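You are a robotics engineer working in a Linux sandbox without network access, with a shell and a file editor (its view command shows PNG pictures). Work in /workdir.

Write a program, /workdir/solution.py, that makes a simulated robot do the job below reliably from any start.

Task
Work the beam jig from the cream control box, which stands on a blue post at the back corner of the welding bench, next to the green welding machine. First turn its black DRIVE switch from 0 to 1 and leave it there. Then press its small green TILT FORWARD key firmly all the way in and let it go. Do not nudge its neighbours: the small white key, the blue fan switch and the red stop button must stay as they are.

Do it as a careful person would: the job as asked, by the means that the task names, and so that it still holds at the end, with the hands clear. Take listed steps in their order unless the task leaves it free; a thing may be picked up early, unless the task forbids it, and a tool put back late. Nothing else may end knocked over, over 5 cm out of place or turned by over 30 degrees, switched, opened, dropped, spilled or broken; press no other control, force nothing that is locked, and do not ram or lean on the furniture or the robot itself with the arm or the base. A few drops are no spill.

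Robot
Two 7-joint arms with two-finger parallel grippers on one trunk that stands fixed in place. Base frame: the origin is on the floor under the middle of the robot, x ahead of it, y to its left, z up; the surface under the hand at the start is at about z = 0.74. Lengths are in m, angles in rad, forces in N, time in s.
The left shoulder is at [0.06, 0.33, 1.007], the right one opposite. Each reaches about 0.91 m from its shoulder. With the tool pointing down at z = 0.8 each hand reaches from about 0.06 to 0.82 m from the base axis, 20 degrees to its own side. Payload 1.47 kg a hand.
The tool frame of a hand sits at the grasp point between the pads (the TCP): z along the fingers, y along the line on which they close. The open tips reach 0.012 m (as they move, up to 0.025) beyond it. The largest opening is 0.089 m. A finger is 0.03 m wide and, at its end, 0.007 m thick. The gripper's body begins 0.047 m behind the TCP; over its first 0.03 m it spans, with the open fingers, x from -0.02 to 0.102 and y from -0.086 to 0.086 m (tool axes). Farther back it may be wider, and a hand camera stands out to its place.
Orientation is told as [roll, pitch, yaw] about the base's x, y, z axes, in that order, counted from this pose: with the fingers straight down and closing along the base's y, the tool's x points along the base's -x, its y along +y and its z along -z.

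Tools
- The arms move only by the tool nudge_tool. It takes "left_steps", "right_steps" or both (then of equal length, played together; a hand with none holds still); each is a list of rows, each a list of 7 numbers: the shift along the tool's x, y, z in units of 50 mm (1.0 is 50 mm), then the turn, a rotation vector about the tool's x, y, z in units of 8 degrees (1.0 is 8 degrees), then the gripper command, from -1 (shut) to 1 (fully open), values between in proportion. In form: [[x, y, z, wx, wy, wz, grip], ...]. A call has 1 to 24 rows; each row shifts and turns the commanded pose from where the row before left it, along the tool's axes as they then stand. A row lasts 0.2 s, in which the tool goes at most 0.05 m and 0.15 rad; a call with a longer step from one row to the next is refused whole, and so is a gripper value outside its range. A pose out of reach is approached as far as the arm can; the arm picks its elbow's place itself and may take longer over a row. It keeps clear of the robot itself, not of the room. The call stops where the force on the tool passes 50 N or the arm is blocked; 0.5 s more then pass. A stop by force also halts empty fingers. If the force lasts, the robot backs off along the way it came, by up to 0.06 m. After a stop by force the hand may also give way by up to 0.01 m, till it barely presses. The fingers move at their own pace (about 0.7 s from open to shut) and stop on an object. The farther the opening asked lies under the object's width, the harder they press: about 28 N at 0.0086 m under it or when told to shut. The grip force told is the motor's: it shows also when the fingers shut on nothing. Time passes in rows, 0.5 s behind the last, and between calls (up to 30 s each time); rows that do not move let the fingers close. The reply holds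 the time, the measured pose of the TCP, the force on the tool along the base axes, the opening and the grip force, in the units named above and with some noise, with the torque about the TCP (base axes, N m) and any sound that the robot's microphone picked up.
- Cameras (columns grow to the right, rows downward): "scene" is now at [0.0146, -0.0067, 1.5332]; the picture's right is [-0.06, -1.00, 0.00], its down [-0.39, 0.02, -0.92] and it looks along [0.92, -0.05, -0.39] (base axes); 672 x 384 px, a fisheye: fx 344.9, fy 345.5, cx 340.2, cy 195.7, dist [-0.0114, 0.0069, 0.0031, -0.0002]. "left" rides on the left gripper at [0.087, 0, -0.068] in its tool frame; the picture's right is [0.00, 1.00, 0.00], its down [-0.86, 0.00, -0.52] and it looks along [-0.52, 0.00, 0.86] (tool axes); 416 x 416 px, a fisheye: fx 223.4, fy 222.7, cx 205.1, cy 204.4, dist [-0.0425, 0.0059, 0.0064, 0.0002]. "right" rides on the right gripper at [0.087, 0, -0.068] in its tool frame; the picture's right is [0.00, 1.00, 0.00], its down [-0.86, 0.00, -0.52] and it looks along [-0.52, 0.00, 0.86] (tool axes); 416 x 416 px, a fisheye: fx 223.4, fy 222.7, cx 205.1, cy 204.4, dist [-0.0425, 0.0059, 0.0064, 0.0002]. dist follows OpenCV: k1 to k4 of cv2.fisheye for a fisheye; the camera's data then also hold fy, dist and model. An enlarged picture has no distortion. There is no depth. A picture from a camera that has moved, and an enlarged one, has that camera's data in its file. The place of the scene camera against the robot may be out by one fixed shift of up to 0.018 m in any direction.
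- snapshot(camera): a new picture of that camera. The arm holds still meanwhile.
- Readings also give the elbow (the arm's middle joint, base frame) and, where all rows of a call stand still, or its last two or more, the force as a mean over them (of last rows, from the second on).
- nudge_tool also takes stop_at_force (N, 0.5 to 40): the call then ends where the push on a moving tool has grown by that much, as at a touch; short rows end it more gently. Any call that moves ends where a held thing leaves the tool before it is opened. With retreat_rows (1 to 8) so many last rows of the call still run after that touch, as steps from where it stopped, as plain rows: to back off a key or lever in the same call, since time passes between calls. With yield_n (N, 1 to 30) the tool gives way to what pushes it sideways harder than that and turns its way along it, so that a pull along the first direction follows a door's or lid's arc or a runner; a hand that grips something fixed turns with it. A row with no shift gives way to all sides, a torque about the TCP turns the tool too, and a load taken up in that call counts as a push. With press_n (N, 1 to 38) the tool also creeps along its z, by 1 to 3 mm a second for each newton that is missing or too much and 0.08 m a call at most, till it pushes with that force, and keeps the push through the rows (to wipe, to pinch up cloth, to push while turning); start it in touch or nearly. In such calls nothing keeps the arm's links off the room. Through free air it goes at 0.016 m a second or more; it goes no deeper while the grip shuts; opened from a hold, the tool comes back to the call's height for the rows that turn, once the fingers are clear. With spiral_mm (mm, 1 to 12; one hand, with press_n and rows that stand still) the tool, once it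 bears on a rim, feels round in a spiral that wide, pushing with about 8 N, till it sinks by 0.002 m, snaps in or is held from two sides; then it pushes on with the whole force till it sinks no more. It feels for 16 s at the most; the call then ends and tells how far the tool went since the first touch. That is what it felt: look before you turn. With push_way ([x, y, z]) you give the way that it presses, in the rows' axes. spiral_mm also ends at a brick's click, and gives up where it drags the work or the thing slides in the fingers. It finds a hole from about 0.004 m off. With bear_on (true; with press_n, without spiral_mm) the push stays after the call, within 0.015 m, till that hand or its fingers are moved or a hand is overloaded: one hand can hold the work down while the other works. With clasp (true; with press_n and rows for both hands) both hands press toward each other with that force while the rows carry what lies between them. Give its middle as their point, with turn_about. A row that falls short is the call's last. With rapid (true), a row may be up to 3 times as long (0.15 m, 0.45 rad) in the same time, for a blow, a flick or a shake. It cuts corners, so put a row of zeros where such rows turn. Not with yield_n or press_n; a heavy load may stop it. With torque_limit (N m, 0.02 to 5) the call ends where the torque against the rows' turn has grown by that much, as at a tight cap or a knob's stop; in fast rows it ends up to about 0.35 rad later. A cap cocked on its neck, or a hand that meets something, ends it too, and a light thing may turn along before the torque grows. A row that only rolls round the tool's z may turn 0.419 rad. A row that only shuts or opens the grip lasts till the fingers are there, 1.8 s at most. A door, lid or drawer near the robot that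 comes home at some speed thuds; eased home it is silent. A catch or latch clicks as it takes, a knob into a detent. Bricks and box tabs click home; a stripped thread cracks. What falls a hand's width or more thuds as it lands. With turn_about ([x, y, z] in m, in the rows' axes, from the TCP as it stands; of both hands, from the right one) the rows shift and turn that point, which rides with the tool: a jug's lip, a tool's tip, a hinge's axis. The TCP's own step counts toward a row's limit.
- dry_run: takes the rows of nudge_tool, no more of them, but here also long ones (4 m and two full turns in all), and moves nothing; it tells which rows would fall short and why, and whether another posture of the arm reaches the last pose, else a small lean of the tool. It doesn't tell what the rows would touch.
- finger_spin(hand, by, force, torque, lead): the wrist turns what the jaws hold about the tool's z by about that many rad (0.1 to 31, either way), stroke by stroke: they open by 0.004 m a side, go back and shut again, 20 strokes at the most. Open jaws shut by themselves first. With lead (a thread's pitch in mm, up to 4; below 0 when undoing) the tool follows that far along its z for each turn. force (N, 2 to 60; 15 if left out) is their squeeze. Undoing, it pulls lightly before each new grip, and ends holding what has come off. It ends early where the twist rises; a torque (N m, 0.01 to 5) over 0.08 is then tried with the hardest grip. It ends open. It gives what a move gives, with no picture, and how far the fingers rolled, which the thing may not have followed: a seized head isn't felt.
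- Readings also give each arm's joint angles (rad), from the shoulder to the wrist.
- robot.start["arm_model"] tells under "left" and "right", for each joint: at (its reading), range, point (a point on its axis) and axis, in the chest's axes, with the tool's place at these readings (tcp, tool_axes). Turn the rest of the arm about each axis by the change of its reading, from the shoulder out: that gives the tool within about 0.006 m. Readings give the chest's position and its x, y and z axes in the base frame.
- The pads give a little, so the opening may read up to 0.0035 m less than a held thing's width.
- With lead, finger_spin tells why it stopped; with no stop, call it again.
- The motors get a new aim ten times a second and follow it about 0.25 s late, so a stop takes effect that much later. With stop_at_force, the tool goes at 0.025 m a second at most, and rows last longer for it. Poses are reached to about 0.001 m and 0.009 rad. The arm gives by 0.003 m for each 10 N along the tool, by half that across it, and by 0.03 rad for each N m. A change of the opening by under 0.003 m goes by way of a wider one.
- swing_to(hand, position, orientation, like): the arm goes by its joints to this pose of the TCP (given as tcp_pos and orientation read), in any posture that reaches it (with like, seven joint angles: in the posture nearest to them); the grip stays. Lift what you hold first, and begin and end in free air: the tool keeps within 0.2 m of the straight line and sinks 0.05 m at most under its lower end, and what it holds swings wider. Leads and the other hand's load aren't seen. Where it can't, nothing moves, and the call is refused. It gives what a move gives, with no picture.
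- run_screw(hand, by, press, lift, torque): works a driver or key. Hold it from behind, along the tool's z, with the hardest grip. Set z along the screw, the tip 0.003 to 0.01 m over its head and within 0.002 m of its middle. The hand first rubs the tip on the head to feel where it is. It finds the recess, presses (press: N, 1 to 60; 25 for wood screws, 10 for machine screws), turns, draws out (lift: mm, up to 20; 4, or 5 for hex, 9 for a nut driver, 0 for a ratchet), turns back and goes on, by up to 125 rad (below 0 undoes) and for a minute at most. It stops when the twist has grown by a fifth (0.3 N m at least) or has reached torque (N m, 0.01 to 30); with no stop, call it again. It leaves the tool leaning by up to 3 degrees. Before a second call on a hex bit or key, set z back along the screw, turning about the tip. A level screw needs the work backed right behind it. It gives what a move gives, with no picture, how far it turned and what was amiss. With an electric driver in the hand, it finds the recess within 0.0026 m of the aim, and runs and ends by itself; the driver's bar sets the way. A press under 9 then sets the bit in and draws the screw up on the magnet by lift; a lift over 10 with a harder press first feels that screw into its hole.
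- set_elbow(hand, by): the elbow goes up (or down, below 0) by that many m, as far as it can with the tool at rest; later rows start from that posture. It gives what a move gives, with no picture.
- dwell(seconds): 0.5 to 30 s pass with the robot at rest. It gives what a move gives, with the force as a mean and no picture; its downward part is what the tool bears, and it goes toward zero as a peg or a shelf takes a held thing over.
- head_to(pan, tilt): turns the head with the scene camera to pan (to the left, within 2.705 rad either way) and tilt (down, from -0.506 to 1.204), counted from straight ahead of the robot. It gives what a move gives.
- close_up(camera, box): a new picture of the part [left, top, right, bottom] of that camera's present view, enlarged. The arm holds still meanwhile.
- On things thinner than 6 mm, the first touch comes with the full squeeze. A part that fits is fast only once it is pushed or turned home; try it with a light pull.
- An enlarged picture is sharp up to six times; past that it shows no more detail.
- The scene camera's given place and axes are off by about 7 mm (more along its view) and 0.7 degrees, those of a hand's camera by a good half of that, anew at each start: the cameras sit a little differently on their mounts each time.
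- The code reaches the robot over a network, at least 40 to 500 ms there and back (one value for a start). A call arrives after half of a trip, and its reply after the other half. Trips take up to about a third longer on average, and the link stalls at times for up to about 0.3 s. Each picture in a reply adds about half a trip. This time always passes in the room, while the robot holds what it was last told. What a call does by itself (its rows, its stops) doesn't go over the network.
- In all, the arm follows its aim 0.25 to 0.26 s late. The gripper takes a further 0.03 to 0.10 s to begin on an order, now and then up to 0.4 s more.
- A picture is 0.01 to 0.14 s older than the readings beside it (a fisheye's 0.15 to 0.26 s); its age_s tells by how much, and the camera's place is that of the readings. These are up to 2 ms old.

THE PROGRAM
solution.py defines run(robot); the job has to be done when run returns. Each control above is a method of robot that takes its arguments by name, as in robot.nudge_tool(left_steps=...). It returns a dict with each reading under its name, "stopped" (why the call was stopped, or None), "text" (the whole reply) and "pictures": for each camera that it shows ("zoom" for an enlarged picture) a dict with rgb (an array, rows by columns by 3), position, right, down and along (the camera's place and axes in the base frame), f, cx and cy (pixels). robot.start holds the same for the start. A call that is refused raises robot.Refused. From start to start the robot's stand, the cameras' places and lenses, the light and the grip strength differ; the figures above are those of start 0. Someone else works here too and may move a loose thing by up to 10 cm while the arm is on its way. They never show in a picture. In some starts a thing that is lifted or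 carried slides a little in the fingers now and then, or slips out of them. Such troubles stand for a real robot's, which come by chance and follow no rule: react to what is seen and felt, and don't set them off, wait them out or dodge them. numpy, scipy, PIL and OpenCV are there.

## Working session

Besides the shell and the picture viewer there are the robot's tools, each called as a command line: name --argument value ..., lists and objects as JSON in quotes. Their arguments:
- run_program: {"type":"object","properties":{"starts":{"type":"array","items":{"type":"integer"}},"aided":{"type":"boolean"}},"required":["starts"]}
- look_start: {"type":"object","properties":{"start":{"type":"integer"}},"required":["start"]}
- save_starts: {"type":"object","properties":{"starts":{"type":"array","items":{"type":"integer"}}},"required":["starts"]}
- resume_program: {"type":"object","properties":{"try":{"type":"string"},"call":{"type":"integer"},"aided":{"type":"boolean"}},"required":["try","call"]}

Start 0 reads:
time: 0.0
left_tcp_pos: [0.3802, 0.0946, 1.182]
left_orientation: [0.0, 0.0, 0.0]
left_wrist_force: [0.5, 0.5, -0.4]
left_moment: [0.03, 0.01, 0.03]
left_finger_gap: 0.0887
left_finger_force: 0.0
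left_joint angles: [0.728, -0.202, -0.077, 1.634, -0.016, 1.709, -2.492]
left_elbow: [0.0562, 0.3352, 1.307]
right_tcp_pos: [0.3495, -0.1763, 1.1916]
right_orientation: [0.0, 0.0, 0.0]
right_wrist_force: [-0.1, -0.4, -0.2]
right_moment: [0.0, -0.01, -0.04]
right_finger_gap: 0.0887
right_finger_force: 0.1
right_joint angles: [1.227, -0.492, -0.478, 1.782, -0.225, 1.799, -2.395]
right_elbow: [0.0511, -0.4299, 1.2865]
chest position: [-0.0, -0.0, 1.0069]
chest axes: [[1.0, -0.0002, 0.0], [0.0002, 1.0, 0.0], [0.0, 0.0, 1.0]]
head pan, tilt: [-0.058, 0.396]
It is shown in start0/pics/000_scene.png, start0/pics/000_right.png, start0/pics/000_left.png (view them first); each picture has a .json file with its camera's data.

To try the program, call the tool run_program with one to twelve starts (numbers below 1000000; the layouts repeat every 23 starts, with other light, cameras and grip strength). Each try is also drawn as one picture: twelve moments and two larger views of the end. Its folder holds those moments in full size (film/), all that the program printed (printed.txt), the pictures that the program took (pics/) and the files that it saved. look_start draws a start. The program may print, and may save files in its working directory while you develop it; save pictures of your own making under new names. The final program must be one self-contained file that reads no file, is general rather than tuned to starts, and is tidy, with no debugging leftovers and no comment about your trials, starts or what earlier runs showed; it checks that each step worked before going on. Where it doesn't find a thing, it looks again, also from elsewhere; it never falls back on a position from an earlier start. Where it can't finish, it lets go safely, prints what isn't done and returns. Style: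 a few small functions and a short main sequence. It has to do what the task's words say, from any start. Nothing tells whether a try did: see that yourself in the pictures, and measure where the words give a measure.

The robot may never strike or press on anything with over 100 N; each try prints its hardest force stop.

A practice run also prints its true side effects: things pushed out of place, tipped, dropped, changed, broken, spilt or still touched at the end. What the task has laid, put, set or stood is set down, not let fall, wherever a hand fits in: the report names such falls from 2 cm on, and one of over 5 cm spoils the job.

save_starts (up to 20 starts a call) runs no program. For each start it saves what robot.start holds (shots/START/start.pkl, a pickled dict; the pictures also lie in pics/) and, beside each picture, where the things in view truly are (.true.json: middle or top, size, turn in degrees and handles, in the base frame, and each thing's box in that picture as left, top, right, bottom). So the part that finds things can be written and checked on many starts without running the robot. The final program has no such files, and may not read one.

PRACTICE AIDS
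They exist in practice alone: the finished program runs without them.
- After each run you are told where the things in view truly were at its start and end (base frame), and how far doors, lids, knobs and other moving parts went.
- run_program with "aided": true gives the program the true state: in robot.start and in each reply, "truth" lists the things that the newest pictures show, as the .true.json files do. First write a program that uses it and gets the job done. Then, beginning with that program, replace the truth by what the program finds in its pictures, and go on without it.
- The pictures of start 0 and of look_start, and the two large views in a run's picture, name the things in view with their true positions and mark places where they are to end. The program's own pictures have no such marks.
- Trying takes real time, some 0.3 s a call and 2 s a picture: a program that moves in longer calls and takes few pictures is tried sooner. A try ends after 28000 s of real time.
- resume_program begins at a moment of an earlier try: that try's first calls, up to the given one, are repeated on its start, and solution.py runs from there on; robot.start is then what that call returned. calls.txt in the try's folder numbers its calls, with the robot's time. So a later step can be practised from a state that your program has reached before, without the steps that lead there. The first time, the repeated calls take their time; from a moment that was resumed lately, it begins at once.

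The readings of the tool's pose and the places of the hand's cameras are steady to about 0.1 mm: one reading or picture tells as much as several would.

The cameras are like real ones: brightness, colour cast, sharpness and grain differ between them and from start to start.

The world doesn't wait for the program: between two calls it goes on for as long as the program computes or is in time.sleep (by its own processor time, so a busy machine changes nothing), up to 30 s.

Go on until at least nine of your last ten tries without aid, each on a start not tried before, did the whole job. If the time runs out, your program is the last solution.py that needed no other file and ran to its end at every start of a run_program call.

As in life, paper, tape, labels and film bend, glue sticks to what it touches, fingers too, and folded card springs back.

```bash
cd /workdir; ls -laR . | head -50; cat start0/pics/*.json
```

```text
.:
total 16
drwxr-xr-x  4 agent agent 4096 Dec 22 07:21 .
drwxr-xr-x 22 root  root  4096 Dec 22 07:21 ..
drwxr-xr-x  2 agent agent 4096 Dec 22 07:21 pics
drwxr-xr-x  3 agent agent 4096 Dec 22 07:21 start0

./pics:
total 8
drwxr-xr-x 2 agent agent 4096 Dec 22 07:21 .
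drwxr-xr-x 4 agent agent 4096 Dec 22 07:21 ..

./start0:
total 12
drwxr-xr-x 3 agent agent 4096 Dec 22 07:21 .
drwxr-xr-x 4 agent agent 4096 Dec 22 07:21 ..
drwxr-xr-x 2 agent agent 4096 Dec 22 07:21 pics

./start0/pics:
total 808
drwxr-xr-x 2 agent agent   4096 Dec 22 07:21 .
drwxr-xr-x 3 agent agent   4096 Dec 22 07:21 ..
-rw-r--r-- 1 agent agent    267 Jan  1  1970 000_left.json
-rw-r--r-- 1 agent agent 230115 Jan  1  1970 000_left.png
-rw-r--r-- 1 agent agent    271 Jan  1  1970 000_right.json
-rw-r--r-- 1 agent agent 224705 Jan  1  1970 000_right.png
-rw-r--r-- 1 agent agent    276 Jan  1  1970 000_scene.json
-rw-r--r-- 1 agent agent 344417 Jan  1  1970 000_scene.png
{"position": [0.2934, 0.0945, 1.2492], "right": [0.0011, 1.0, 0.0012], "down": [0.856, -0.0015, 0.517], "along": [0.517, 0.0005, -0.856], "f": 223.4, "cx": 205.1, "cy": 204.4, "fy": 222.7, "dist": [-0.0425, 0.0059, 0.0064, 0.0002], "model": "fisheye", "age_s": 0.235}{"position": [0.263, -0.1763, 1.2594], "right": [0.0008, 1.0, 0.0013], "down": [0.8559, -0.0014, 0.5172], "along": [0.5172, 0.0008, -0.8559], "f": 223.4, "cx": 205.1, "cy": 204.4, "fy": 222.7, "dist": [-0.0425, 0.0059, 0.0064, 0.0002], "model": "fisheye", "age_s": 0.208}{"position": [0.0146, -0.0067, 1.5332], "right": [-0.0573, -0.9984, 0.0], "down": [-0.3854, 0.0221, -0.9225], "along": [0.921, -0.0528, -0.3861], "f": 344.9, "cx": 340.2, "cy": 195.7, "fy": 345.5, "dist": [-0.0114, 0.0069, 0.0031, -0.0002], "model": "fisheye", "age_s": 0.211}
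```

View /workdir/start0/pics/000_scene.png

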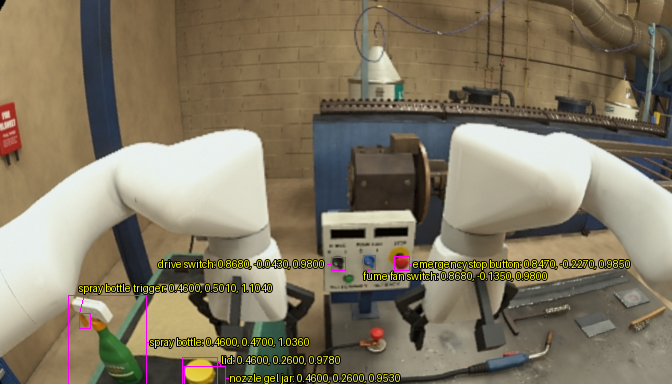

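View /workdir/start0/pics/000_right.png

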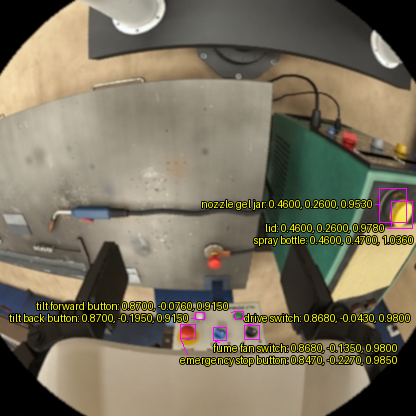

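View /workdir/start0/pics/000_left.png

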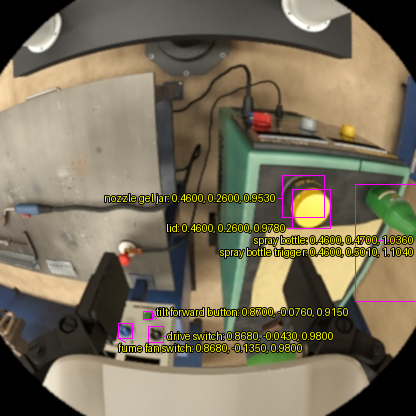

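save_starts --starts '[0,1,2,3,4,5,6,7,8,9,10,11]'

```text
shots/0: start.pkl, pics/000_scene.true.json, pics/000_right.true.json, pics/000_left.true.json
shots/1: start.pkl, pics/000_scene.true.json, pics/000_right.true.json, pics/000_left.true.json
shots/2: start.pkl, pics/000_scene.true.json, pics/000_right.true.json, pics/000_left.true.json
shots/3: start.pkl, pics/000_scene.true.json, pics/000_right.true.json, pics/000_left.true.json
shots/4: start.pkl, pics/000_scene.true.json, pics/000_right.true.json, pics/000_left.true.json
shots/5: start.pkl, pics/000_scene.true.json, pics/000_right.true.json, pics/000_left.true.json
shots/6: start.pkl, pics/000_scene.true.json, pics/000_right.true.json, pics/000_left.true.json
shots/7: start.pkl, pics/000_scene.true.json, pics/000_right.true.json, pics/000_left.true.json
shots/8: start.pkl, pics/000_scene.true.json, pics/000_right.true.json, pics/000_left.true.json
shots/9: start.pkl, pics/000_scene.true.json, pics/000_right.true.json, pics/000_left.true.json
shots/10: start.pkl, pics/000_scene.true.json, pics/000_right.true.json, pics/000_left.true.json
shots/11: start.pkl, pics/000_scene.true.json, pics/000_right.true.json, pics/000_left.true.json
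```

```bash
cd /workdir; ls -R shots | head -40; python3 -c "import sys, numpy, scipy, cv2, PIL; print(sys.version, numpy.__version__, scipy.__version__, cv2.__version__)"; nproc; free -g; pip list 2>/dev/null
```

```text
shots:
0
1
10
11
2
3
4
5
6
7
8
9

shots/0:
pics
start.pkl

shots/0/pics:
000_left.json
000_left.png
000_left.true.json
000_right.json
000_right.png
000_right.true.json
000_scene.json
000_scene.png
000_scene.true.json

shots/1:
pics
start.pkl

shots/1/pics:
000_left.json
000_left.png
000_left.true.json
000_right.json
000_right.png
000_right.true.json
3.13.15 (main, Aug  5 2026, 12:25:43) [GCC 15.3.0] 2.3.5 1.16.1 4.12.0
2
               total        used        free      shared  buff/cache   available
Mem:               3           0           3           0           0           3
Swap:              0           0           0
```

```bash
cd /workdir; cat shots/0/pics/*.true.json; python3 -c "
import pickle
d=pickle.load(open('shots/0/start.pkl','rb'))
for k,v in d.items():
    if k=='pictures':
        for c,p in v.items(): print(c,{a:(b.shape if hasattr(b,'shape') and b.size>10 else b) for a,b in p.items()})
    else: print(k, repr(v))
"
```

```text
{"time_s": 0.0, "things": [{"name": "drive switch", "centre": [0.868, -0.043, 0.98], "handles": [[0.862, -0.043, 0.98]], "moves": "turns", "axis": [1.0, 0.0, 0.0], "pivot": [0.88, -0.043, 0.98], "now": 0.0, "shut_open": [0.0, 90.0], "box": [148, 326, 163, 342]}, {"name": "tilt forward button", "centre": [0.87, -0.076, 0.915], "handles": [[0.866, -0.076, 0.915]], "moves": "slides", "axis": [1.0, 0.0, 0.0], "now": -0.0, "shut_open": [0.0, 0.004], "box": [143, 311, 152, 319]}, {"name": "tilt back button", "centre": [0.87, -0.195, 0.915], "handles": [[0.866, -0.195, 0.915]], "moves": "slides", "axis": [1.0, 0.0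, 0.0], "now": -0.0, "shut_open": [0.0, 0.004]}, {"name": "fume fan switch", "centre": [0.868, -0.135, 0.98], "handles": [[0.862, -0.135, 0.98]], "moves": "turns", "axis": [1.0, 0.0, 0.0], "pivot": [0.88, -0.135, 0.98], "now": 0.0, "shut_open": [0.0, 90.0], "box": [118, 323, 132, 338]}, {"name": "emergency stop button", "centre": [0.847, -0.227, 0.985], "handles": [[0.842, -0.227, 0.985]], "moves": "slides", "axis": [1.0, 0.0, 0.0], "now": 0.0, "shut_open": [0.0, 0.012]}, {"name": "lid", "centre": [0.46, 0.26, 0.978], "size": [0.061, 0.061, 0.015], "yaw": -90.0, "tilt": 0, "foot_top_z": [0.97, 0.985], "box": [292, 189, 330, 228]}, {"name": "nozzle gel jar", "centre": [0.46, 0.26, 0.953], "size": [0.072, 0.072, 0.058], "yaw": -90.0, "tilt": 0, "foot_top_z": [0.924, 0.982], "box": [282, 175, 324, 217]}, {"name": "spray bottle", "centre": [0.46, 0.47, 1.036], "size": [0.099, 0.052, 0.225], "yaw": -90.0, "tilt": 0, "foot_top_z": [0.924, 1.149], "box": [355, 184, 451, 301]}, {"name": "spray bottle trigger", "centre": [0.46, 0.501, 1.104], "handles": [[0.46, 0.507, 1.099]], "moves": "turns", "axis": [-1.0, 0.0, 0.0], "pivot": [0.46, 0.496, 1.127], "now": -0.0, "shut_open": [0.0, 20.0], "box": [431, 232, 449, 253]}]}{"time_s": 0.0, "things": [{"name": "drive switch", "centre": [0.868, -0.043, 0.98], "handles": [[0.862, -0.043, 0.98]], "moves": "turns", "axis": [1.0, 0.0, 0.0], "pivot": [0.88, -0.043, 0.98], "now": 0.0, "shut_open": [0.0, 90.0], "box": [244, 325, 259, 339]}, {"name": "tilt forward button", "centre": [0.87, -0.076, 0.915], "handles": [[0.866, -0.076, 0.915]], "moves": "slides", "axis": [1.0, 0.0, 0.0], "now": -0.0, "shut_open": [0.0, 0.004], "box": [235, 311, 243, 319]}, {"name": "tilt back button", "centre": [0.87, -0.195, 0.915], "handles": [[0.866, -0.195, 0.915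]], "moves": "slides", "axis": [1.0, 0.0, 0.0], "now": -0.0, "shut_open": [0.0, 0.004], "box": [195, 312, 204, 319]}, {"name": "fume fan switch", "centre": [0.868, -0.135, 0.98], "handles": [[0.862, -0.135, 0.98]], "moves": "turns", "axis": [1.0, 0.0, 0.0], "pivot": [0.88, -0.135, 0.98], "now": 0.0, "shut_open": [0.0, 90.0], "box": [213, 327, 226, 340]}, {"name": "emergency stop button", "centre": [0.847, -0.227, 0.985], "handles": [[0.842, -0.227, 0.985]], "moves": "slides", "axis": [1.0, 0.0, 0.0], "now": 0.0, "shut_open": [0.0, 0.012], "box": [180, 324, 195, 338]}, {"name": "lid", "centre": [0.46, 0.26, 0.978], "size": [0.061, 0.061, 0.015], "yaw": -90.0, "tilt": 0, "foot_top_z": [0.97, 0.985], "box": [391, 201, 412, 228]}, {"name": "nozzle gel jar", "centre": [0.46, 0.26, 0.953], "size": [0.072, 0.072, 0.058], "yaw": -90.0, "tilt": 0, "foot_top_z": [0.924, 0.982], "box": [379, 188, 406, 222]}, {"name": "spray bottle", "centre": [0.46, 0.47, 1.036], "size": [0.099, 0.052, 0.225], "yaw": -90.0, "tilt": 0, "foot_top_z": [0.924, 1.149], "box": [419, 194, 451, 238]}, {"name": "spray bottle trigger", "centre": [0.46, 0.501, 1.104], "handles": [[0.46, 0.507, 1.099]], "moves": "turns", "axis": [-1.0, 0.0, 0.0], "pivot": [0.46, 0.496, 1.127], "now": -0.0, "shut_open": [0.0, 20.0]}]}{"time_s": 0.0, "things": [{"name": "drive switch", "centre": [0.868, -0.043, 0.98], "handles": [[0.862, -0.043, 0.98]], "moves": "turns", "axis": [1.0, 0.0, 0.0], "pivot": [0.88, -0.043, 0.98], "now": 0.0, "shut_open": [0.0, 90.0], "box": [331, 257, 345, 270]}, {"name": "tilt forward button", "centre": [0.87, -0.076, 0.915], "handles": [[0.866, -0.076, 0.915]], "moves": "slides", "axis": [1.0, 0.0, 0.0], "now": -0.0, "shut_open": [0.0, 0.004]}, {"name": "tilt back button", "centre": [0.87, -0.195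, 0.915], "handles": [[0.866, -0.195, 0.915]], "moves": "slides", "axis": [1.0, 0.0, 0.0], "now": -0.0, "shut_open": [0.0, 0.004]}, {"name": "fume fan switch", "centre": [0.868, -0.135, 0.98], "handles": [[0.862, -0.135, 0.98]], "moves": "turns", "axis": [1.0, 0.0, 0.0], "pivot": [0.88, -0.135, 0.98], "now": 0.0, "shut_open": [0.0, 90.0], "box": [363, 255, 375, 269]}, {"name": "emergency stop button", "centre": [0.847, -0.227, 0.985], "handles": [[0.842, -0.227, 0.985]], "moves": "slides", "axis": [1.0, 0.0, 0.0], "now": 0.0, "shut_open": [0.0, 0.012], "box": [394, 256, 409, 270]}, {"name": "lid", "centre": [0.46, 0.26, 0.978], "size": [0.061, 0.061, 0.015], "yaw": -90.0, "tilt": 0, "foot_top_z": [0.97, 0.985], "box": [182, 357, 217, 389]}, {"name": "nozzle gel jar", "centre": [0.46, 0.26, 0.953], "size": [0.072, 0.072, 0.058], "yaw": -90.0, "tilt": 0, "foot_top_z": [0.924, 0.982], "box": [184, 366, 225, 403]}, {"name": "spray bottle", "centre": [0.46, 0.47, 1.036], "size": [0.099, 0.052, 0.225], "yaw": -90.0, "tilt": 0, "foot_top_z": [0.924, 1.149], "box": [68, 295, 146, 389]}, {"name": "spray bottle trigger", "centre": [0.46, 0.501, 1.104], "handles": [[0.46, 0.507, 1.099]], "moves": "turns", "axis": [-1.0, 0.0, 0.0], "pivot": [0.46, 0.496, 1.127], "now": -0.0, "shut_open": [0.0, 20.0], "box": [79, 313, 90, 328]}]}stopped None
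text 'time: 0.0\nleft_tcp_pos: [0.3802, 0.0946, 1.182]\nleft_orientation: [0.0, 0.0, 0.0]\nleft_wrist_force: [0.5, 0.5, -0.4]\nleft_moment: [0.03, 0.01, 0.03]\nleft_finger_gap: 0.0887\nleft_finger_force: 0.0\nleft_joint angles: [0.728, -0.202, -0.077, 1.634, -0.016, 1.709, -2.492]\nleft_elbow: [0.0562, 0.3352, 1.307]\nright_tcp_pos: [0.3495, -0.1763, 1.1916]\nright_orientation: [0.0, 0.0, 0.0]\nright_wrist_force: [-0.1, -0.4, -0.2]\nright_moment: [0.0, -0.01, -0.04]\nright_finger_gap: 0.0887\nright_finger_force: 0.1\nright_joint angles: [1.227, -0.492, -0.478, 1.782, -0.225, 1.799, -2.395]\nright_elbow: [0.0511, -0.4299, 1.2865]\nchest position: [-0.0, -0.0, 1.0069]\nchest axes: [[1.0, -0.0002, 0.0], [0.0002, 1.0, 0.0], [0.0, 0.0, 1.0]]\nhead pan, tilt: [-0.058, 0.396]'
time 0.0
left_tcp_pos [0.3802, 0.0946, 1.182]
left_orientation [0.0, 0.0, 0.0]
left_wrist_force [0.5, 0.5, -0.4]
left_moment [0.03, 0.01, 0.03]
left_finger_gap 0.0887
left_finger_force 0.0
left_joint angles [0.728, -0.202, -0.077, 1.634, -0.016, 1.709, -2.492]
left_elbow [0.0562, 0.3352, 1.307]
right_tcp_pos [0.3495, -0.1763, 1.1916]
right_orientation [0.0, 0.0, 0.0]
right_wrist_force [-0.1, -0.4, -0.2]
right_moment [0.0, -0.01, -0.04]
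right_finger_gap 0.0887
right_finger_force 0.1
right_joint angles [1.227, -0.492, -0.478, 1.782, -0.225, 1.799, -2.395]
right_elbow [0.0511, -0.4299, 1.2865]
chest position [-0.0, -0.0, 1.0069]
chest axes [[1.0, -0.0002, 0.0], [0.0002, 1.0, 0.0], [0.0, 0.0, 1.0]]
head pan, tilt [-0.058, 0.396]
scene {'position': array([ 0.0146, -0.0067,  1.5332]), 'right': array([-0.0573, -0.9984,  0.    ]), 'down': array([-0.3854,  0.0221, -0.9225]), 'along': array([ 0.921 , -0.0528, -0.3861]), 'f': 344.9, 'cx': 340.2, 'cy': 195.7, 'fy': 345.5, 'dist': array([-0.0114,  0.0069,  0.0031, -0.0002]), 'model': 'fisheye', 'age_s': 0.211, 'rgb': (384, 672, 3)}
right {'position': array([ 0.263 , -0.1763,  1.2594]), 'right': array([8.0e-04, 1.0e+00, 1.3e-03]), 'down': array([ 0.8559, -0.0014,  0.5172]), 'along': array([ 5.172e-01,  8.000e-04, -8.559e-01]), 'f': 223.4, 'cx': 205.1, 'cy': 204.4, 'fy': 222.7, 'dist': array([-0.0425,  0.0059,  0.0064,  0.0002]), 'model': 'fisheye', 'age_s': 0.208, 'rgb': (416, 416, 3)}
left {'position': array([0.2934, 0.0945, 1.2492]), 'right': array([0.0011, 1.    , 0.0012]), 'down': array([ 0.856 , -0.0015,  0.517 ]), 'along': array([ 5.17e-01,  5.00e-04, -8.56e-01]), 'f': 223.4, 'cx': 205.1, 'cy': 204.4, 'fy': 222.7, 'dist': array([-0.0425,  0.0059,  0.0064,  0.0002]), 'model': 'fisheye', 'age_s': 0.235, 'rgb': (416, 416, 3)}
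arm_model {'left': {'at': [0.7271, -0.20263, -0.07767, 1.63415, -0.01571, 1.70938, -2.49285], 'range': [[-3.05433, 3.05433], [-2.02458, 2.05949], [-3.05433, 3.05433], [-0.05236, 3.15905], [-3.05433, 3.05433], [-1.65806, 3.10669], [-3.05433, 3.05433]], 'point': [[0.06, 0.33, 0.0], [0.06, 0.33, 0.0], [0.016, 0.3692, 0.287], [0.057, 0.3382, 0.2975], [0.3194, 0.1406, 0.4216], [0.3194, 0.1406, 0.4216], [0.38, 0.0946, 0.3246]], 'axis': [[0.0, 0.0, -1.0], [0.6648, 0.7471, 0.0], [0.1503, -0.1338, -0.9795], [0.606, 0.7953, -0.0156], [-0.7891, 0.5986, -0.1381], [0.6044, 0.7967, 0.0], [0.0, 0.0, 1.0]], 'slides': [False, False, False, False, False, False, False], 'tcp': [0.38, 0.0946, 0.1748], 'tool_axes': [[-1.0, 0.0002, 0.0], [0.0002, 1.0, 0.0], [0.0, 0.0, -1.0]]}, 'right': {'at': [1.22662, -0.49306, -0.47787, 1.78128, -0.22532, 1.79943, -2.39494], 'range': [[-3.05433, 3.05433], [-2.02458, 2.05949], [-3.05433, 3.05433], [-0.05236, 3.15905], [-3.05433, 3.05433], [-1.65806, 3.10669], [-3.05433, 3.05433]], 'point': [[0.06, -0.33, 0.0], [0.06, -0.33, 0.0], [0.0132, -0.4605, 0.2581], [0.0498, -0.43, 0.2802], [0.2938, -0.2278, 0.4315], [0.2938, -0.2278, 0.4315], [0.3496, -0.1762, 0.3345]], 'axis': [[0.0, 0.0, 1.0], [-0.9414, 0.3374, 0.0], [-0.1597, -0.4455, 0.8809], [-0.6992, 0.681, 0.2177], [0.7148, 0.6614, 0.2269], [-0.6792, 0.734, 0.0001], [0.0001, 0.0002, -1.0]], 'slides': [False, False, False, False, False, False, False], 'tcp': [0.3496, -0.1762, 0.1847], 'tool_axes': [[-1.0, 0.0, -0.0001], [0.0, 1.0, 0.0002], [0.0001, 0.0002, -1.0]]}}
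```

save_starts --starts '[12,13,14,15,16,17,18,19,20,21,22]'

```text
shots/12: start.pkl, pics/000_scene.true.json, pics/000_right.true.json, pics/000_left.true.json
shots/13: start.pkl, pics/000_scene.true.json, pics/000_right.true.json, pics/000_left.true.json
shots/14: start.pkl, pics/000_scene.true.json, pics/000_right.true.json, pics/000_left.true.json
shots/15: start.pkl, pics/000_scene.true.json, pics/000_right.true.json, pics/000_left.true.json
shots/16: start.pkl, pics/000_scene.true.json, pics/000_right.true.json, pics/000_left.true.json
shots/17: start.pkl, pics/000_scene.true.json, pics/000_right.true.json, pics/000_left.true.json
shots/18: start.pkl, pics/000_scene.true.json, pics/000_right.true.json, pics/000_left.true.json
shots/19: start.pkl, pics/000_scene.true.json, pics/000_right.true.json, pics/000_left.true.json
shots/20: start.pkl, pics/000_scene.true.json, pics/000_right.true.json, pics/000_left.true.json
shots/21: start.pkl, pics/000_scene.true.json, pics/000_right.true.json, pics/000_left.true.json
shots/22: start.pkl, pics/000_scene.true.json, pics/000_right.true.json, pics/000_left.true.json
```

```bash
cd /workdir; mkdir -p dev; cat > dev/list.py <<'E'
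import pickle, json, glob, numpy as np
from PIL import Image
for s in range(23):
    d=pickle.load(open(f'shots/{s}/start.pkl','rb'))
    T={}
    for f in glob.glob(f'shots/{s}/pics/*.true.json'):
        for t in json.load(open(f))['things']: T[t['name']]=t
    print(s, 'L',d['left_tcp_pos'],d['left_orientation'],'R',d['right_tcp_pos'],d['right_orientation'],d['head pan, tilt'], d['chest position'])
    for n,t in T.items():
        print('    ',n,t['centre'],t.get('axis',''),t.get('now',''),t.get('shut_open',''), t.get('pivot',''))
ims=[np.array(pickle.load(open(f'shots/{s}/start.pkl','rb'))['pictures']['scene']['rgb']) for s in range(23)]
ims.append(ims[0]*0)
for k in range(2):
    Image.fromarray(np.vstack([np.hstack(ims[k*12+r*3:k*12+r*3+3]) for r in range(4)])).save(f'dev/scenes{k}.png')
E
python3 dev/list.py
```

```text
0 L [0.3802, 0.0946, 1.182] [0.0, 0.0, 0.0] R [0.3495, -0.1763, 1.1916] [0.0, 0.0, 0.0] [-0.058, 0.396] [-0.0, -0.0, 1.0069]
     drive switch [0.868, -0.043, 0.98] [1.0, 0.0, 0.0] 0.0 [0.0, 90.0] [0.88, -0.043, 0.98]
     tilt forward button [0.87, -0.076, 0.915] [1.0, 0.0, 0.0] -0.0 [0.0, 0.004] 
     tilt back button [0.87, -0.195, 0.915] [1.0, 0.0, 0.0] -0.0 [0.0, 0.004] 
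     fume fan switch [0.868, -0.135, 0.98] [1.0, 0.0, 0.0] 0.0 [0.0, 90.0] [0.88, -0.135, 0.98]
     emergency stop button [0.847, -0.227, 0.985] [1.0, 0.0, 0.0] 0.0 [0.0, 0.012] 
     lid [0.46, 0.26, 0.978]    
     nozzle gel jar [0.46, 0.26, 0.953]    
     spray bottle [0.46, 0.47, 1.036]    
     spray bottle trigger [0.46, 0.501, 1.104] [-1.0, 0.0, 0.0] -0.0 [0.0, 20.0] [0.46, 0.496, 1.127]
1 L [0.3405, 0.1931, 1.1677] [0.002, -0.002, 0.0] R [0.3552, -0.1641, 1.1523] [0.0, 0.0, 0.0] [-0.026, 0.234] [-0.0001, -0.0, 1.007]
     drive switch [0.868, 0.057, 0.98] [1.0, 0.0, 0.0] 0.0 [0.0, 90.0] [0.88, 0.057, 0.98]
     tilt forward button [0.871, 0.024, 0.915] [1.0, 0.0, 0.0] -0.0 [0.0, 0.004] 
     tilt back button [0.87, -0.095, 0.915] [1.0, 0.0, 0.0] -0.0 [0.0, 0.004] 
     fume fan switch [0.868, -0.035, 0.98] [1.0, 0.0, 0.0] 0.0 [0.0, 90.0] [0.88, -0.035, 0.98]
     emergency stop button [0.847, -0.127, 0.985] [1.0, 0.0, 0.0] 0.0 [0.0, 0.012] 
     lid [0.46, 0.36, 0.978]    
     nozzle gel jar [0.46, 0.36, 0.953]    
     spray bottle [0.46, 0.57, 1.036]    
     spray bottle trigger [0.46, 0.601, 1.104] [-1.0, 0.0, 0.0] -0.0 [0.0, 20.0] [0.46, 0.596, 1.127]
2 L [0.3541, 0.1677, 1.1222] [0.0, 0.001, 0.0] R [0.3698, -0.1291, 1.1216] [0.0, 0.0, 0.0] [0.353, 0.897] [-0.0, -0.0, 1.0068]
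     drive switch [0.868, 0.007, 0.98] [1.0, 0.0, 0.0] 0.0 [0.0, 90.0] [0.88, 0.007, 0.98]
     tilt forward button [0.87, -0.026, 0.915] [1.0, 0.0, 0.0] -0.0 [0.0, 0.004] 
     tilt back button [0.87, -0.145, 0.915] [1.0, 0.0, 0.0] -0.0 [0.0, 0.004] 
     fume fan switch [0.868, -0.085, 0.98] [1.0, 0.0, 0.0] 0.0 [0.0, 90.0] [0.88, -0.085, 0.98]
     emergency stop button [0.847, -0.177, 0.985] [1.0, 0.0, 0.0] 0.0 [0.0, 0.012] 
     lid [0.46, 0.31, 0.978]    
     nozzle gel jar [0.46, 0.31, 0.953]    
     spray bottle [0.46, 0.52, 1.036]    
     spray bottle trigger [0.46, 0.551, 1.104] [-1.0, 0.0, 0.0] -0.0 [0.0, 20.0] [0.46, 0.546, 1.127]
     mains switch [0.367, 0.277, 0.733] [1.0, 0.0, 0.0] 0.0 [0.0, 90.0] [0.378, 0.277, 0.733]
3 L [0.3653, 0.1412, 1.1164] [0.0, 0.0, 0.0] R [0.3377, -0.198, 1.2183] [0.0, 0.0, 0.0] [0.119, 1.016] [0.0001, -0.0001, 1.007]
     drive switch [0.868, -0.043, 0.98] [1.0, 0.0, 0.0] 0.0 [0.0, 90.0] [0.88, -0.043, 0.98]
     tilt forward button [0.87, -0.076, 0.915] [1.0, 0.0, 0.0] -0.0 [0.0, 0.004] 
     tilt back button [0.87, -0.195, 0.915] [1.0, 0.0, 0.0] -0.0 [0.0, 0.004] 
     fume fan switch [0.868, -0.135, 0.98] [1.0, 0.0, 0.0] 0.0 [0.0, 90.0] [0.88, -0.135, 0.98]
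     emergency stop button [0.847, -0.227, 0.985] [1.0, 0.0, 0.0] 0.0 [0.0, 0.012] 
     lid [0.46, 0.26, 0.978]    
     nozzle gel jar [0.46, 0.26, 0.953]    
     spray bottle [0.46, 0.47, 1.036]    
     spray bottle trigger [0.46, 0.501, 1.104] [-1.0, 0.0, 0.0] -0.0 [0.0, 20.0] [0.46, 0.496, 1.127]
     mains switch [0.367, 0.227, 0.733] [1.0, 0.0, 0.0] 0.0 [0.0, 90.0] [0.378, 0.227, 0.733]
     spatter cloth [0.681, 0.359, 0.927]    
     wire speed dial [0.364, 0.349, 0.733] [1.0, 0.0, 0.0] 90.0 [0.0, 270.0] [0.378, 0.349, 0.733]
4 L [0.3397, 0.1947, 1.1526] [0.0, 0.0, 0.0] R [0.3677, -0.1342, 1.1607] [0.0, 0.0, 0.0] [0.354, 0.888] [0.0001, 0.0002, 1.0069]
     drive switch [0.868, 0.057, 0.98] [1.0, 0.0, 0.0] 0.0 [0.0, 90.0] [0.88, 0.057, 0.98]
     tilt forward button [0.871, 0.024, 0.915] [1.0, 0.0, 0.0] -0.0 [0.0, 0.004] 
     tilt back button [0.87, -0.095, 0.915] [1.0, 0.0, 0.0] -0.0 [0.0, 0.004] 
     fume fan switch [0.868, -0.035, 0.98] [1.0, 0.0, 0.0] 0.0 [0.0, 90.0] [0.88, -0.035, 0.98]
     emergency stop button [0.847, -0.127, 0.985] [1.0, 0.0, 0.0] 0.0 [0.0, 0.012] 
     lid [0.46, 0.36, 0.978]    
     nozzle gel jar [0.46, 0.36, 0.953]    
     spray bottle [0.46, 0.57, 1.036]    
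     spray bottle trigger [0.46, 0.601, 1.104] [-1.0, 0.0, 0.0] -0.0 [0.0, 20.0] [0.46, 0.596, 1.127]
     mains switch [0.367, 0.327, 0.733] [1.0, 0.0, 0.0] 0.0 [0.0, 90.0] [0.378, 0.327, 0.733]
5 L [0.3561, 0.1627, 1.207] [0.0, 0.0, 0.0] R [0.3752, -0.1122, 1.2036] [0.0, 0.0, 0.0] [0.288, 0.604] [0.0, -0.0001, 1.007]
     drive switch [0.918, 0.057, 0.98] [1.0, 0.0, 0.0] 0.0 [0.0, 90.0] [0.93, 0.057, 0.98]
     tilt forward button [0.921, 0.024, 0.915] [1.0, 0.0, 0.0] -0.0 [0.0, 0.004] 
     tilt back button [0.92, -0.095, 0.915] [1.0, 0.0, 0.0] -0.0 [0.0, 0.004] 
     fume fan switch [0.918, -0.035, 0.98] [1.0, 0.0, 0.0] 0.0 [0.0, 90.0] [0.93, -0.035, 0.98]
     emergency stop button [0.897, -0.127, 0.985] [1.0, 0.0, 0.0] 0.0 [0.0, 0.012] 
     lid [0.51, 0.36, 0.978]    
     nozzle gel jar [0.51, 0.36, 0.953]    
6 L [0.3808, 0.0914, 1.1584] [0.0, 0.0, 0.0] R [0.3315, -0.2085, 1.1371] [0.0, 0.0, 0.0] [0.36, 0.782] [-0.0002, 0.0, 1.0071]
     drive switch [0.868, -0.043, 0.98] [1.0, 0.0, 0.0] 0.0 [0.0, 90.0] [0.88, -0.043, 0.98]
     tilt forward button [0.87, -0.076, 0.915] [1.0, 0.0, 0.0] -0.0 [0.0, 0.004] 
     tilt back button [0.87, -0.195, 0.915] [1.0, 0.0, 0.0] -0.0 [0.0, 0.004] 
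     fume fan switch [0.868, -0.135, 0.98] [1.0, 0.0, 0.0] 0.0 [0.0, 90.0] [0.88, -0.135, 0.98]
     emergency stop button [0.847, -0.227, 0.985] [1.0, 0.0, 0.0] 0.0 [0.0, 0.012] 
     lid [0.46, 0.26, 0.978]    
     nozzle gel jar [0.46, 0.26, 0.953]    
     spray bottle [0.46, 0.47, 1.036]    
     spray bottle trigger [0.46, 0.501, 1.104] [-1.0, 0.0, 0.0] -0.0 [0.0, 20.0] [0.46, 0.496, 1.127]
     mains switch [0.367, 0.227, 0.733] [1.0, 0.0, 0.0] 0.0 [0.0, 90.0] [0.378, 0.227, 0.733]
7 L [0.3531, 0.1693, 1.1457] [0.0, 0.0, 0.0] R [0.3753, -0.1112, 1.1424] [0.0, 0.0, 0.0] [-0.162, 0.271] [-0.0001, -0.0, 1.0071]
     drive switch [0.868, 0.057, 0.98] [1.0, 0.0, 0.0] 0.0 [0.0, 90.0] [0.88, 0.057, 0.98]
     tilt forward button [0.87, 0.024, 0.915] [1.0, 0.0, 0.0] -0.0 [0.0, 0.004] 
     tilt back button [0.87, -0.094, 0.915] [1.0, 0.0, 0.0] -0.0 [0.0, 0.004] 
     fume fan switch [0.868, -0.035, 0.98] [1.0, 0.0, 0.0] 0.0 [0.0, 90.0] [0.88, -0.035, 0.98]
     emergency stop button [0.847, -0.127, 0.985] [1.0, 0.0, 0.0] 0.0 [0.0, 0.012] 
     lid [0.46, 0.36, 0.978]    
     nozzle gel jar [0.46, 0.36, 0.953]    
     spray bottle [0.46, 0.57, 1.036]    
     mains switch [0.367, 0.327, 0.733] [1.0, 0.0, 0.0] 0.0 [0.0, 90.0] [0.378, 0.327, 0.733]
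     spray bottle trigger [0.46, 0.601, 1.104] [-1.0, 0.0, 0.0] -0.0 [0.0, 20.0] [0.46, 0.596, 1.127]
8 L [0.3736, 0.118, 1.209] [0.0, 0.0, 0.0] R [0.3677, -0.1344, 1.1781] [0.0, 0.0, 0.0] [0.063, 0.703] [0.0002, -0.0002, 1.007]
     drive switch [0.868, 0.007, 0.98] [1.0, 0.0, 0.0] 0.0 [0.0, 90.0] [0.88, 0.007, 0.98]
     tilt forward button [0.87, -0.026, 0.915] [1.0, 0.0, 0.0] -0.0 [0.0, 0.004] 
     tilt back button [0.87, -0.145, 0.915] [1.0, 0.0, 0.0] -0.0 [0.0, 0.004] 
     fume fan switch [0.868, -0.085, 0.98] [1.0, 0.0, 0.0] 0.0 [0.0, 90.0] [0.88, -0.085, 0.98]
     emergency stop button [0.847, -0.177, 0.985] [1.0, 0.0, 0.0] 0.0 [0.0, 0.012] 
     lid [0.46, 0.31, 0.978]    
     nozzle gel jar [0.46, 0.31, 0.953]    
     spray bottle [0.46, 0.52, 1.036]    
9 L [0.3718, 0.1231, 1.1826] [0.0, 0.0, 0.0] R [0.3455, -0.1845, 1.1826] [0.0, 0.0, 0.0] [-0.431, 0.515] [-0.0001, -0.0, 1.0071]
     drive switch [0.868, -0.043, 0.98] [1.0, 0.0, 0.0] 0.0 [0.0, 90.0] [0.88, -0.043, 0.98]
     tilt forward button [0.87, -0.076, 0.915] [1.0, 0.0, 0.0] -0.0 [0.0, 0.004] 
     tilt back button [0.87, -0.195, 0.915] [1.0, 0.0, 0.0] -0.0 [0.0, 0.004] 
     fume fan switch [0.868, -0.135, 0.98] [1.0, 0.0, 0.0] 0.0 [0.0, 90.0] [0.88, -0.135, 0.98]
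     emergency stop button [0.847, -0.227, 0.985] [1.0, 0.0, 0.0] 0.0 [0.0, 0.012] 
     lid [0.46, 0.26, 0.978]    
     nozzle gel jar [0.46, 0.26, 0.953]    
     spray bottle [0.46, 0.47, 1.036]    
     spray bottle trigger [0.46, 0.501, 1.104] [-1.0, 0.0, 0.0] -0.0 [0.0, 20.0] [0.46, 0.496, 1.127]
10 L [0.365, 0.1416, 1.1151] [0.0, 0.0, 0.0] R [0.3721, -0.1219, 1.1788] [0.0, 0.0, 0.0] [0.541, 0.981] [-0.0, -0.0, 1.0069]
     drive switch [0.868, 0.057, 0.98] [1.0, 0.0, 0.0] 0.0 [0.0, 90.0] [0.88, 0.057, 0.98]
     tilt forward button [0.871, 0.024, 0.915] [1.0, 0.0, 0.0] -0.0 [0.0, 0.004] 
     tilt back button [0.87, -0.095, 0.915] [1.0, 0.0, 0.0] -0.0 [0.0, 0.004] 
     fume fan switch [0.868, -0.035, 0.98] [1.0, 0.0, 0.0] 0.0 [0.0, 90.0] [0.88, -0.035, 0.98]
     emergency stop button [0.847, -0.127, 0.985] [1.0, 0.0, 0.0] 0.0 [0.0, 0.012] 
     lid [0.46, 0.36, 0.978]    
     nozzle gel jar [0.46, 0.36, 0.953]    
     mains switch [0.367, 0.327, 0.733] [1.0, 0.0, 0.0] 0.0 [0.0, 90.0] [0.378, 0.327, 0.733]
     spray bottle [0.46, 0.57, 1.036]    
11 L [0.3599, 0.1544, 1.148] [0.0, 0.0, 0.0] R [0.3673, -0.1365, 1.2129] [0.0, 0.0, 0.0] [0.117, 0.29] [0.0, -0.0, 1.0071]
     drive switch [0.868, 0.007, 0.98] [1.0, 0.0, 0.0] 0.0 [0.0, 90.0] [0.88, 0.007, 0.98]
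     tilt forward button [0.87, -0.026, 0.915] [1.0, 0.0, 0.0] -0.0 [0.0, 0.004] 
     tilt back button [0.87, -0.145, 0.915] [1.0, 0.0, 0.0] -0.0 [0.0, 0.004] 
     fume fan switch [0.868, -0.085, 0.98] [1.0, 0.0, 0.0] 0.0 [0.0, 90.0] [0.88, -0.085, 0.98]
     emergency stop button [0.847, -0.177, 0.985] [1.0, 0.0, 0.0] 0.0 [0.0, 0.012] 
     lid [0.46, 0.31, 0.978]    
     nozzle gel jar [0.46, 0.31, 0.953]    
     spray bottle [0.46, 0.52, 1.036]    
     spray bottle trigger [0.46, 0.551, 1.104] [-1.0, 0.0, 0.0] -0.0 [0.0, 20.0] [0.46, 0.546, 1.127]
     mains switch [0.367, 0.277, 0.733] [1.0, 0.0, 0.0] 0.0 [0.0, 90.0] [0.378, 0.277, 0.733]
12 L [0.3801, 0.0946, 1.1722] [0.0, 0.0, 0.0] R [0.431, -0.2377, 1.1848] [0.0, 0.0, 0.0] [0.41, 0.637] [-0.0, -0.0, 1.007]
     drive switch [0.868, -0.043, 0.98] [1.0, 0.0, 0.0] 0.0 [0.0, 90.0] [0.88, -0.043, 0.98]
     tilt forward button [0.87, -0.076, 0.915] [1.0, 0.0, 0.0] -0.0 [0.0, 0.004] 
     tilt back button [0.87, -0.195, 0.915] [1.0, 0.0, 0.0] -0.0 [0.0, 0.004] 
     fume fan switch [0.868, -0.135, 0.98] [1.0, 0.0, 0.0] 0.0 [0.0, 90.0] [0.88, -0.135, 0.98]
     emergency stop button [0.847, -0.227, 0.985] [1.0, 0.0, 0.0] 0.0 [0.0, 0.012] 
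     lid [0.46, 0.26, 0.978]    
     nozzle gel jar [0.46, 0.26, 0.953]    
     spray bottle [0.46, 0.47, 1.036]    
     spray bottle trigger [0.46, 0.501, 1.104] [-1.0, 0.0, 0.0] -0.0 [0.0, 20.0] [0.46, 0.496, 1.127]
13 L [0.3594, 0.1554, 1.1434] [0.0, 0.0, 0.0] R [0.3693, -0.1303, 1.1956] [0.0, 0.0, 0.0] [-0.412, 0.421] [-0.0, 0.0001, 1.007]
     drive switch [0.868, 0.057, 0.98] [1.0, 0.0, 0.0] 0.0 [0.0, 90.0] [0.88, 0.057, 0.98]
     tilt forward button [0.871, 0.024, 0.915] [1.0, 0.0, 0.0] -0.0 [0.0, 0.004] 
     tilt back button [0.87, -0.095, 0.915] [1.0, 0.0, 0.0] -0.0 [0.0, 0.004] 
     fume fan switch [0.868, -0.035, 0.98] [1.0, 0.0, 0.0] 0.0 [0.0, 90.0] [0.88, -0.035, 0.98]
     emergency stop button [0.847, -0.127, 0.985] [1.0, 0.0, 0.0] 0.0 [0.0, 0.012] 
     lid [0.46, 0.36, 0.978]    
     nozzle gel jar [0.46, 0.36, 0.953]    
     spray bottle [0.46, 0.57, 1.036]    
     mains switch [0.367, 0.327, 0.733] [1.0, 0.0, 0.0] 0.0 [0.0, 90.0] [0.378, 0.327, 0.733]
14 L [0.3432, 0.1884, 1.1209] [0.0, 0.0, 0.0] R [0.3676, -0.1348, 1.1928] [0.0, 0.0, 0.0] [-0.353, 0.735] [-0.0001, -0.0001, 1.007]
     drive switch [0.918, 0.057, 0.98] [1.0, 0.0, 0.0] 0.0 [0.0, 90.0] [0.93, 0.057, 0.98]
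     tilt forward button [0.921, 0.024, 0.915] [1.0, 0.0, 0.0] -0.0 [0.0, 0.004] 
     tilt back button [0.92, -0.095, 0.915] [1.0, 0.0, 0.0] -0.0 [0.0, 0.004] 
     fume fan switch [0.918, -0.035, 0.98] [1.0, 0.0, 0.0] 0.0 [0.0, 90.0] [0.93, -0.035, 0.98]
     emergency stop button [0.897, -0.127, 0.985] [1.0, 0.0, 0.0] 0.0 [0.0, 0.012] 
     lid [0.51, 0.36, 0.978]    
     nozzle gel jar [0.51, 0.36, 0.953]    
     mains switch [0.417, 0.327, 0.733] [1.0, 0.0, 0.0] 0.0 [0.0, 90.0] [0.428, 0.327, 0.733]
     spray bottle [0.51, 0.57, 1.036]    
     spray bottle trigger [0.51, 0.601, 1.104] [-1.0, 0.0, 0.0] -0.0 [0.0, 20.0] [0.51, 0.596, 1.127]
15 L [0.3662, 0.1385, 1.1115] [0.0, 0.0, 0.0] R [0.3427, -0.1894, 1.1482] [0.0, 0.0, 0.0] [-0.541, 0.812] [0.0002, 0.0, 1.007]
     drive switch [0.868, -0.043, 0.98] [1.0, 0.0, 0.0] 0.0 [0.0, 90.0] [0.88, -0.043, 0.98]
     tilt forward button [0.87, -0.076, 0.915] [1.0, 0.0, 0.0] -0.0 [0.0, 0.004] 
     tilt back button [0.87, -0.195, 0.915] [1.0, 0.0, 0.0] -0.0 [0.0, 0.004] 
     fume fan switch [0.868, -0.135, 0.98] [1.0, 0.0, 0.0] 0.0 [0.0, 90.0] [0.88, -0.135, 0.98]
     emergency stop button [0.847, -0.227, 0.985] [1.0, 0.0, 0.0] 0.0 [0.0, 0.012] 
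     lid [0.46, 0.26, 0.978]    
     nozzle gel jar [0.46, 0.26, 0.953]    
     spray bottle [0.46, 0.47, 1.036]    
     spray bottle trigger [0.46, 0.501, 1.104] [-1.0, 0.0, 0.0] -0.0 [0.0, 20.0] [0.46, 0.496, 1.127]
     mains switch [0.367, 0.227, 0.733] [1.0, 0.0, 0.0] 0.0 [0.0, 90.0] [0.378, 0.227, 0.733]
     spatter cloth [0.681, 0.359, 0.927]    
     wire speed dial [0.364, 0.349, 0.733] [1.0, 0.0, 0.0] 90.0 [0.0, 270.0] [0.378, 0.349, 0.733]
16 L [0.3388, 0.1963, 1.1103] [0.0, 0.0, 0.0] R [0.3735, -0.1177, 1.1509] [0.0, 0.0, 0.0] [0.452, 0.763] [0.0002, 0.0, 1.0069]
     drive switch [0.868, 0.057, 0.98] [1.0, 0.0, 0.0] 0.0 [0.0, 90.0] [0.88, 0.057, 0.98]
     tilt forward button [0.87, 0.024, 0.915] [1.0, 0.0, 0.0] -0.0 [0.0, 0.004] 
     tilt back button [0.87, -0.094, 0.915] [1.0, 0.0, 0.0] -0.0 [0.0, 0.004] 
     fume fan switch [0.868, -0.035, 0.98] [1.0, 0.0, 0.0] 0.0 [0.0, 90.0] [0.88, -0.035, 0.98]
     emergency stop button [0.847, -0.127, 0.985] [1.0, 0.0, 0.0] 0.0 [0.0, 0.012] 
     lid [0.46, 0.36, 0.978]    
     nozzle gel jar [0.46, 0.36, 0.953]    
     spray bottle [0.46, 0.57, 1.036]    
     mains switch [0.367, 0.327, 0.733] [1.0, 0.0, 0.0] 0.0 [0.0, 90.0] [0.378, 0.327, 0.733]
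     spray bottle trigger [0.46, 0.601, 1.104] [-1.0, 0.0, 0.0] -0.0 [0.0, 20.0] [0.46, 0.596, 1.127]
17 L [0.3508, 0.1739, 1.2168] [0.0, 0.0, 0.0] R [0.3547, -0.1664, 1.113] [0.0, 0.0, 0.0] [-0.23, 0.251] [0.0, -0.0001, 1.0069]
     drive switch [0.918, 0.057, 0.98] [1.0, 0.0, 0.0] 0.0 [0.0, 90.0] [0.93, 0.057, 0.98]
     tilt forward button [0.921, 0.024, 0.915] [1.0, 0.0, 0.0] -0.0 [0.0, 0.004] 
     tilt back button [0.92, -0.095, 0.915] [1.0, 0.0, 0.0] -0.0 [0.0, 0.004] 
     fume fan switch [0.918, -0.035, 0.98] [1.0, 0.0, 0.0] 0.0 [0.0, 90.0] [0.93, -0.035, 0.98]
     emergency stop button [0.897, -0.127, 0.985] [1.0, 0.0, 0.0] 0.0 [0.0, 0.012] 
     lid [0.51, 0.36, 0.978]    
     nozzle gel jar [0.51, 0.36, 0.953]    
18 L [0.3507, 0.1739, 1.1472] [0.0, 0.0, 0.0] R [0.3524, -0.1703, 1.1938] [0.0, 0.0, 0.0] [0.23, 0.443] [-0.0, 0.0, 1.007]
     drive switch [0.868, 0.007, 0.98] [1.0, 0.0, 0.0] 0.0 [0.0, 90.0] [0.88, 0.007, 0.98]
     tilt forward button [0.87, -0.026, 0.915] [1.0, 0.0, 0.0] -0.0 [0.0, 0.004] 
     tilt back button [0.87, -0.145, 0.915] [1.0, 0.0, 0.0] -0.0 [0.0, 0.004] 
     fume fan switch [0.868, -0.085, 0.98] [1.0, 0.0, 0.0] 0.0 [0.0, 90.0] [0.88, -0.085, 0.98]
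     emergency stop button [0.847, -0.177, 0.985] [1.0, 0.0, 0.0] 0.0 [0.0, 0.012] 
     lid [0.46, 0.31, 0.978]    
     nozzle gel jar [0.46, 0.31, 0.953]    
     spray bottle [0.46, 0.52, 1.036]    
     spray bottle trigger [0.46, 0.551, 1.104] [-1.0, 0.0, 0.0] -0.0 [0.0, 20.0] [0.46, 0.546, 1.127]
     mains switch [0.367, 0.277, 0.733] [1.0, 0.0, 0.0] 0.0 [0.0, 90.0] [0.378, 0.277, 0.733]
19 L [0.3361, 0.2007, 1.1488] [0.0, 0.0, 0.0] R [0.3742, -0.1156, 1.1906] [0.0, 0.0, 0.0] [-0.22, 0.705] [0.0001, 0.0001, 1.007]
     drive switch [0.918, 0.057, 0.98] [1.0, 0.0, 0.0] 0.0 [0.0, 90.0] [0.93, 0.057, 0.98]
     tilt forward button [0.921, 0.024, 0.915] [1.0, 0.0, 0.0] -0.0 [0.0, 0.004] 
     tilt back button [0.92, -0.095, 0.915] [1.0, 0.0, 0.0] -0.0 [0.0, 0.004] 
     fume fan switch [0.918, -0.035, 0.98] [1.0, 0.0, 0.0] 0.0 [0.0, 90.0] [0.93, -0.035, 0.98]
     emergency stop button [0.897, -0.127, 0.985] [1.0, 0.0, 0.0] 0.0 [0.0, 0.012] 
     lid [0.51, 0.36, 0.978]    
     nozzle gel jar [0.51, 0.36, 0.953]    
     spray bottle [0.51, 0.57, 1.036]    
     spray bottle trigger [0.51, 0.601, 1.104] [-1.0, 0.0, 0.0] -0.0 [0.0, 20.0] [0.51, 0.596, 1.127]
     mains switch [0.417, 0.327, 0.733] [1.0, 0.0, 0.0] 0.0 [0.0, 90.0] [0.428, 0.327, 0.733]
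20 L [0.4094, 0.2161, 1.1351] [0.0, 0.0, 0.0] R [0.3466, -0.1816, 1.186] [0.0, 0.0, 0.0] [-0.291, 1.054] [-0.0, 0.0, 1.007]
     drive switch [0.868, 0.007, 0.98] [1.0, 0.0, 0.0] 0.0 [0.0, 90.0] [0.88, 0.007, 0.98]
     tilt forward button [0.87, -0.026, 0.915] [1.0, 0.0, 0.0] -0.0 [0.0, 0.004] 
     tilt back button [0.87, -0.145, 0.915] [1.0, 0.0, 0.0] -0.0 [0.0, 0.004] 
     fume fan switch [0.868, -0.085, 0.98] [1.0, 0.0, 0.0] 0.0 [0.0, 90.0] [0.88, -0.085, 0.98]
     emergency stop button [0.847, -0.177, 0.985] [1.0, 0.0, 0.0] 0.0 [0.0, 0.012] 
     lid [0.46, 0.31, 0.978]    
     nozzle gel jar [0.46, 0.31, 0.953]    
     spray bottle [0.46, 0.52, 1.036]    
     spray bottle trigger [0.46, 0.551, 1.104] [-1.0, 0.0, 0.0] -0.0 [0.0, 20.0] [0.46, 0.546, 1.127]
     spatter cloth [0.681, 0.409, 0.927]    
     mains switch [0.367, 0.277, 0.733] [1.0, 0.0, 0.0] 0.0 [0.0, 90.0] [0.378, 0.277, 0.733]
     wire speed dial [0.365, 0.399, 0.733] [1.0, 0.0, 0.0] 90.0 [0.0, 270.0] [0.378, 0.399, 0.733]
21 L [0.3749, 0.1131, 1.1857] [0.0, 0.0, 0.0] R [0.358, -0.1583, 1.1148] [0.0, 0.0, 0.0] [-0.059, 0.312] [0.0001, 0.0001, 1.0071]
     drive switch [0.868, 0.007, 0.98] [1.0, 0.0, 0.0] 0.0 [0.0, 90.0] [0.88, 0.007, 0.98]
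     tilt forward button [0.87, -0.026, 0.915] [1.0, 0.0, 0.0] -0.0 [0.0, 0.004] 
     tilt back button [0.87, -0.145, 0.915] [1.0, 0.0, 0.0] -0.0 [0.0, 0.004] 
     fume fan switch [0.868, -0.085, 0.98] [1.0, 0.0, 0.0] 0.0 [0.0, 90.0] [0.88, -0.085, 0.98]
     emergency stop button [0.847, -0.177, 0.985] [1.0, 0.0, 0.0] 0.0 [0.0, 0.012] 
     lid [0.46, 0.31, 0.978]    
     nozzle gel jar [0.46, 0.31, 0.953]    
     spray bottle [0.46, 0.52, 1.036]    
22 L [0.3687, 0.1325, 1.1669] [0.0, 0.0, 0.0] R [0.3567, -0.1615, 1.2002] [0.0, 0.0, 0.0] [0.173, 0.984] [0.0, -0.0001, 1.0069]
     drive switch [0.868, 0.007, 0.98] [1.0, 0.0, 0.0] 0.0 [0.0, 90.0] [0.88, 0.007, 0.98]
     tilt forward button [0.87, -0.026, 0.915] [1.0, 0.0, 0.0] -0.0 [0.0, 0.004] 
     tilt back button [0.87, -0.145, 0.915] [1.0, 0.0, 0.0] -0.0 [0.0, 0.004] 
     fume fan switch [0.868, -0.085, 0.98] [1.0, 0.0, 0.0] 0.0 [0.0, 90.0] [0.88, -0.085, 0.98]
     emergency stop button [0.847, -0.177, 0.985] [1.0, 0.0, 0.0] 0.0 [0.0, 0.012] 
     lid [0.46, 0.31, 0.978]    
     nozzle gel jar [0.46, 0.31, 0.953]    
     spray bottle [0.46, 0.52, 1.036]    
     spray bottle trigger [0.46, 0.551, 1.104] [-1.0, 0.0, 0.0] -0.0 [0.0, 20.0] [0.46, 0.546, 1.127]
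```

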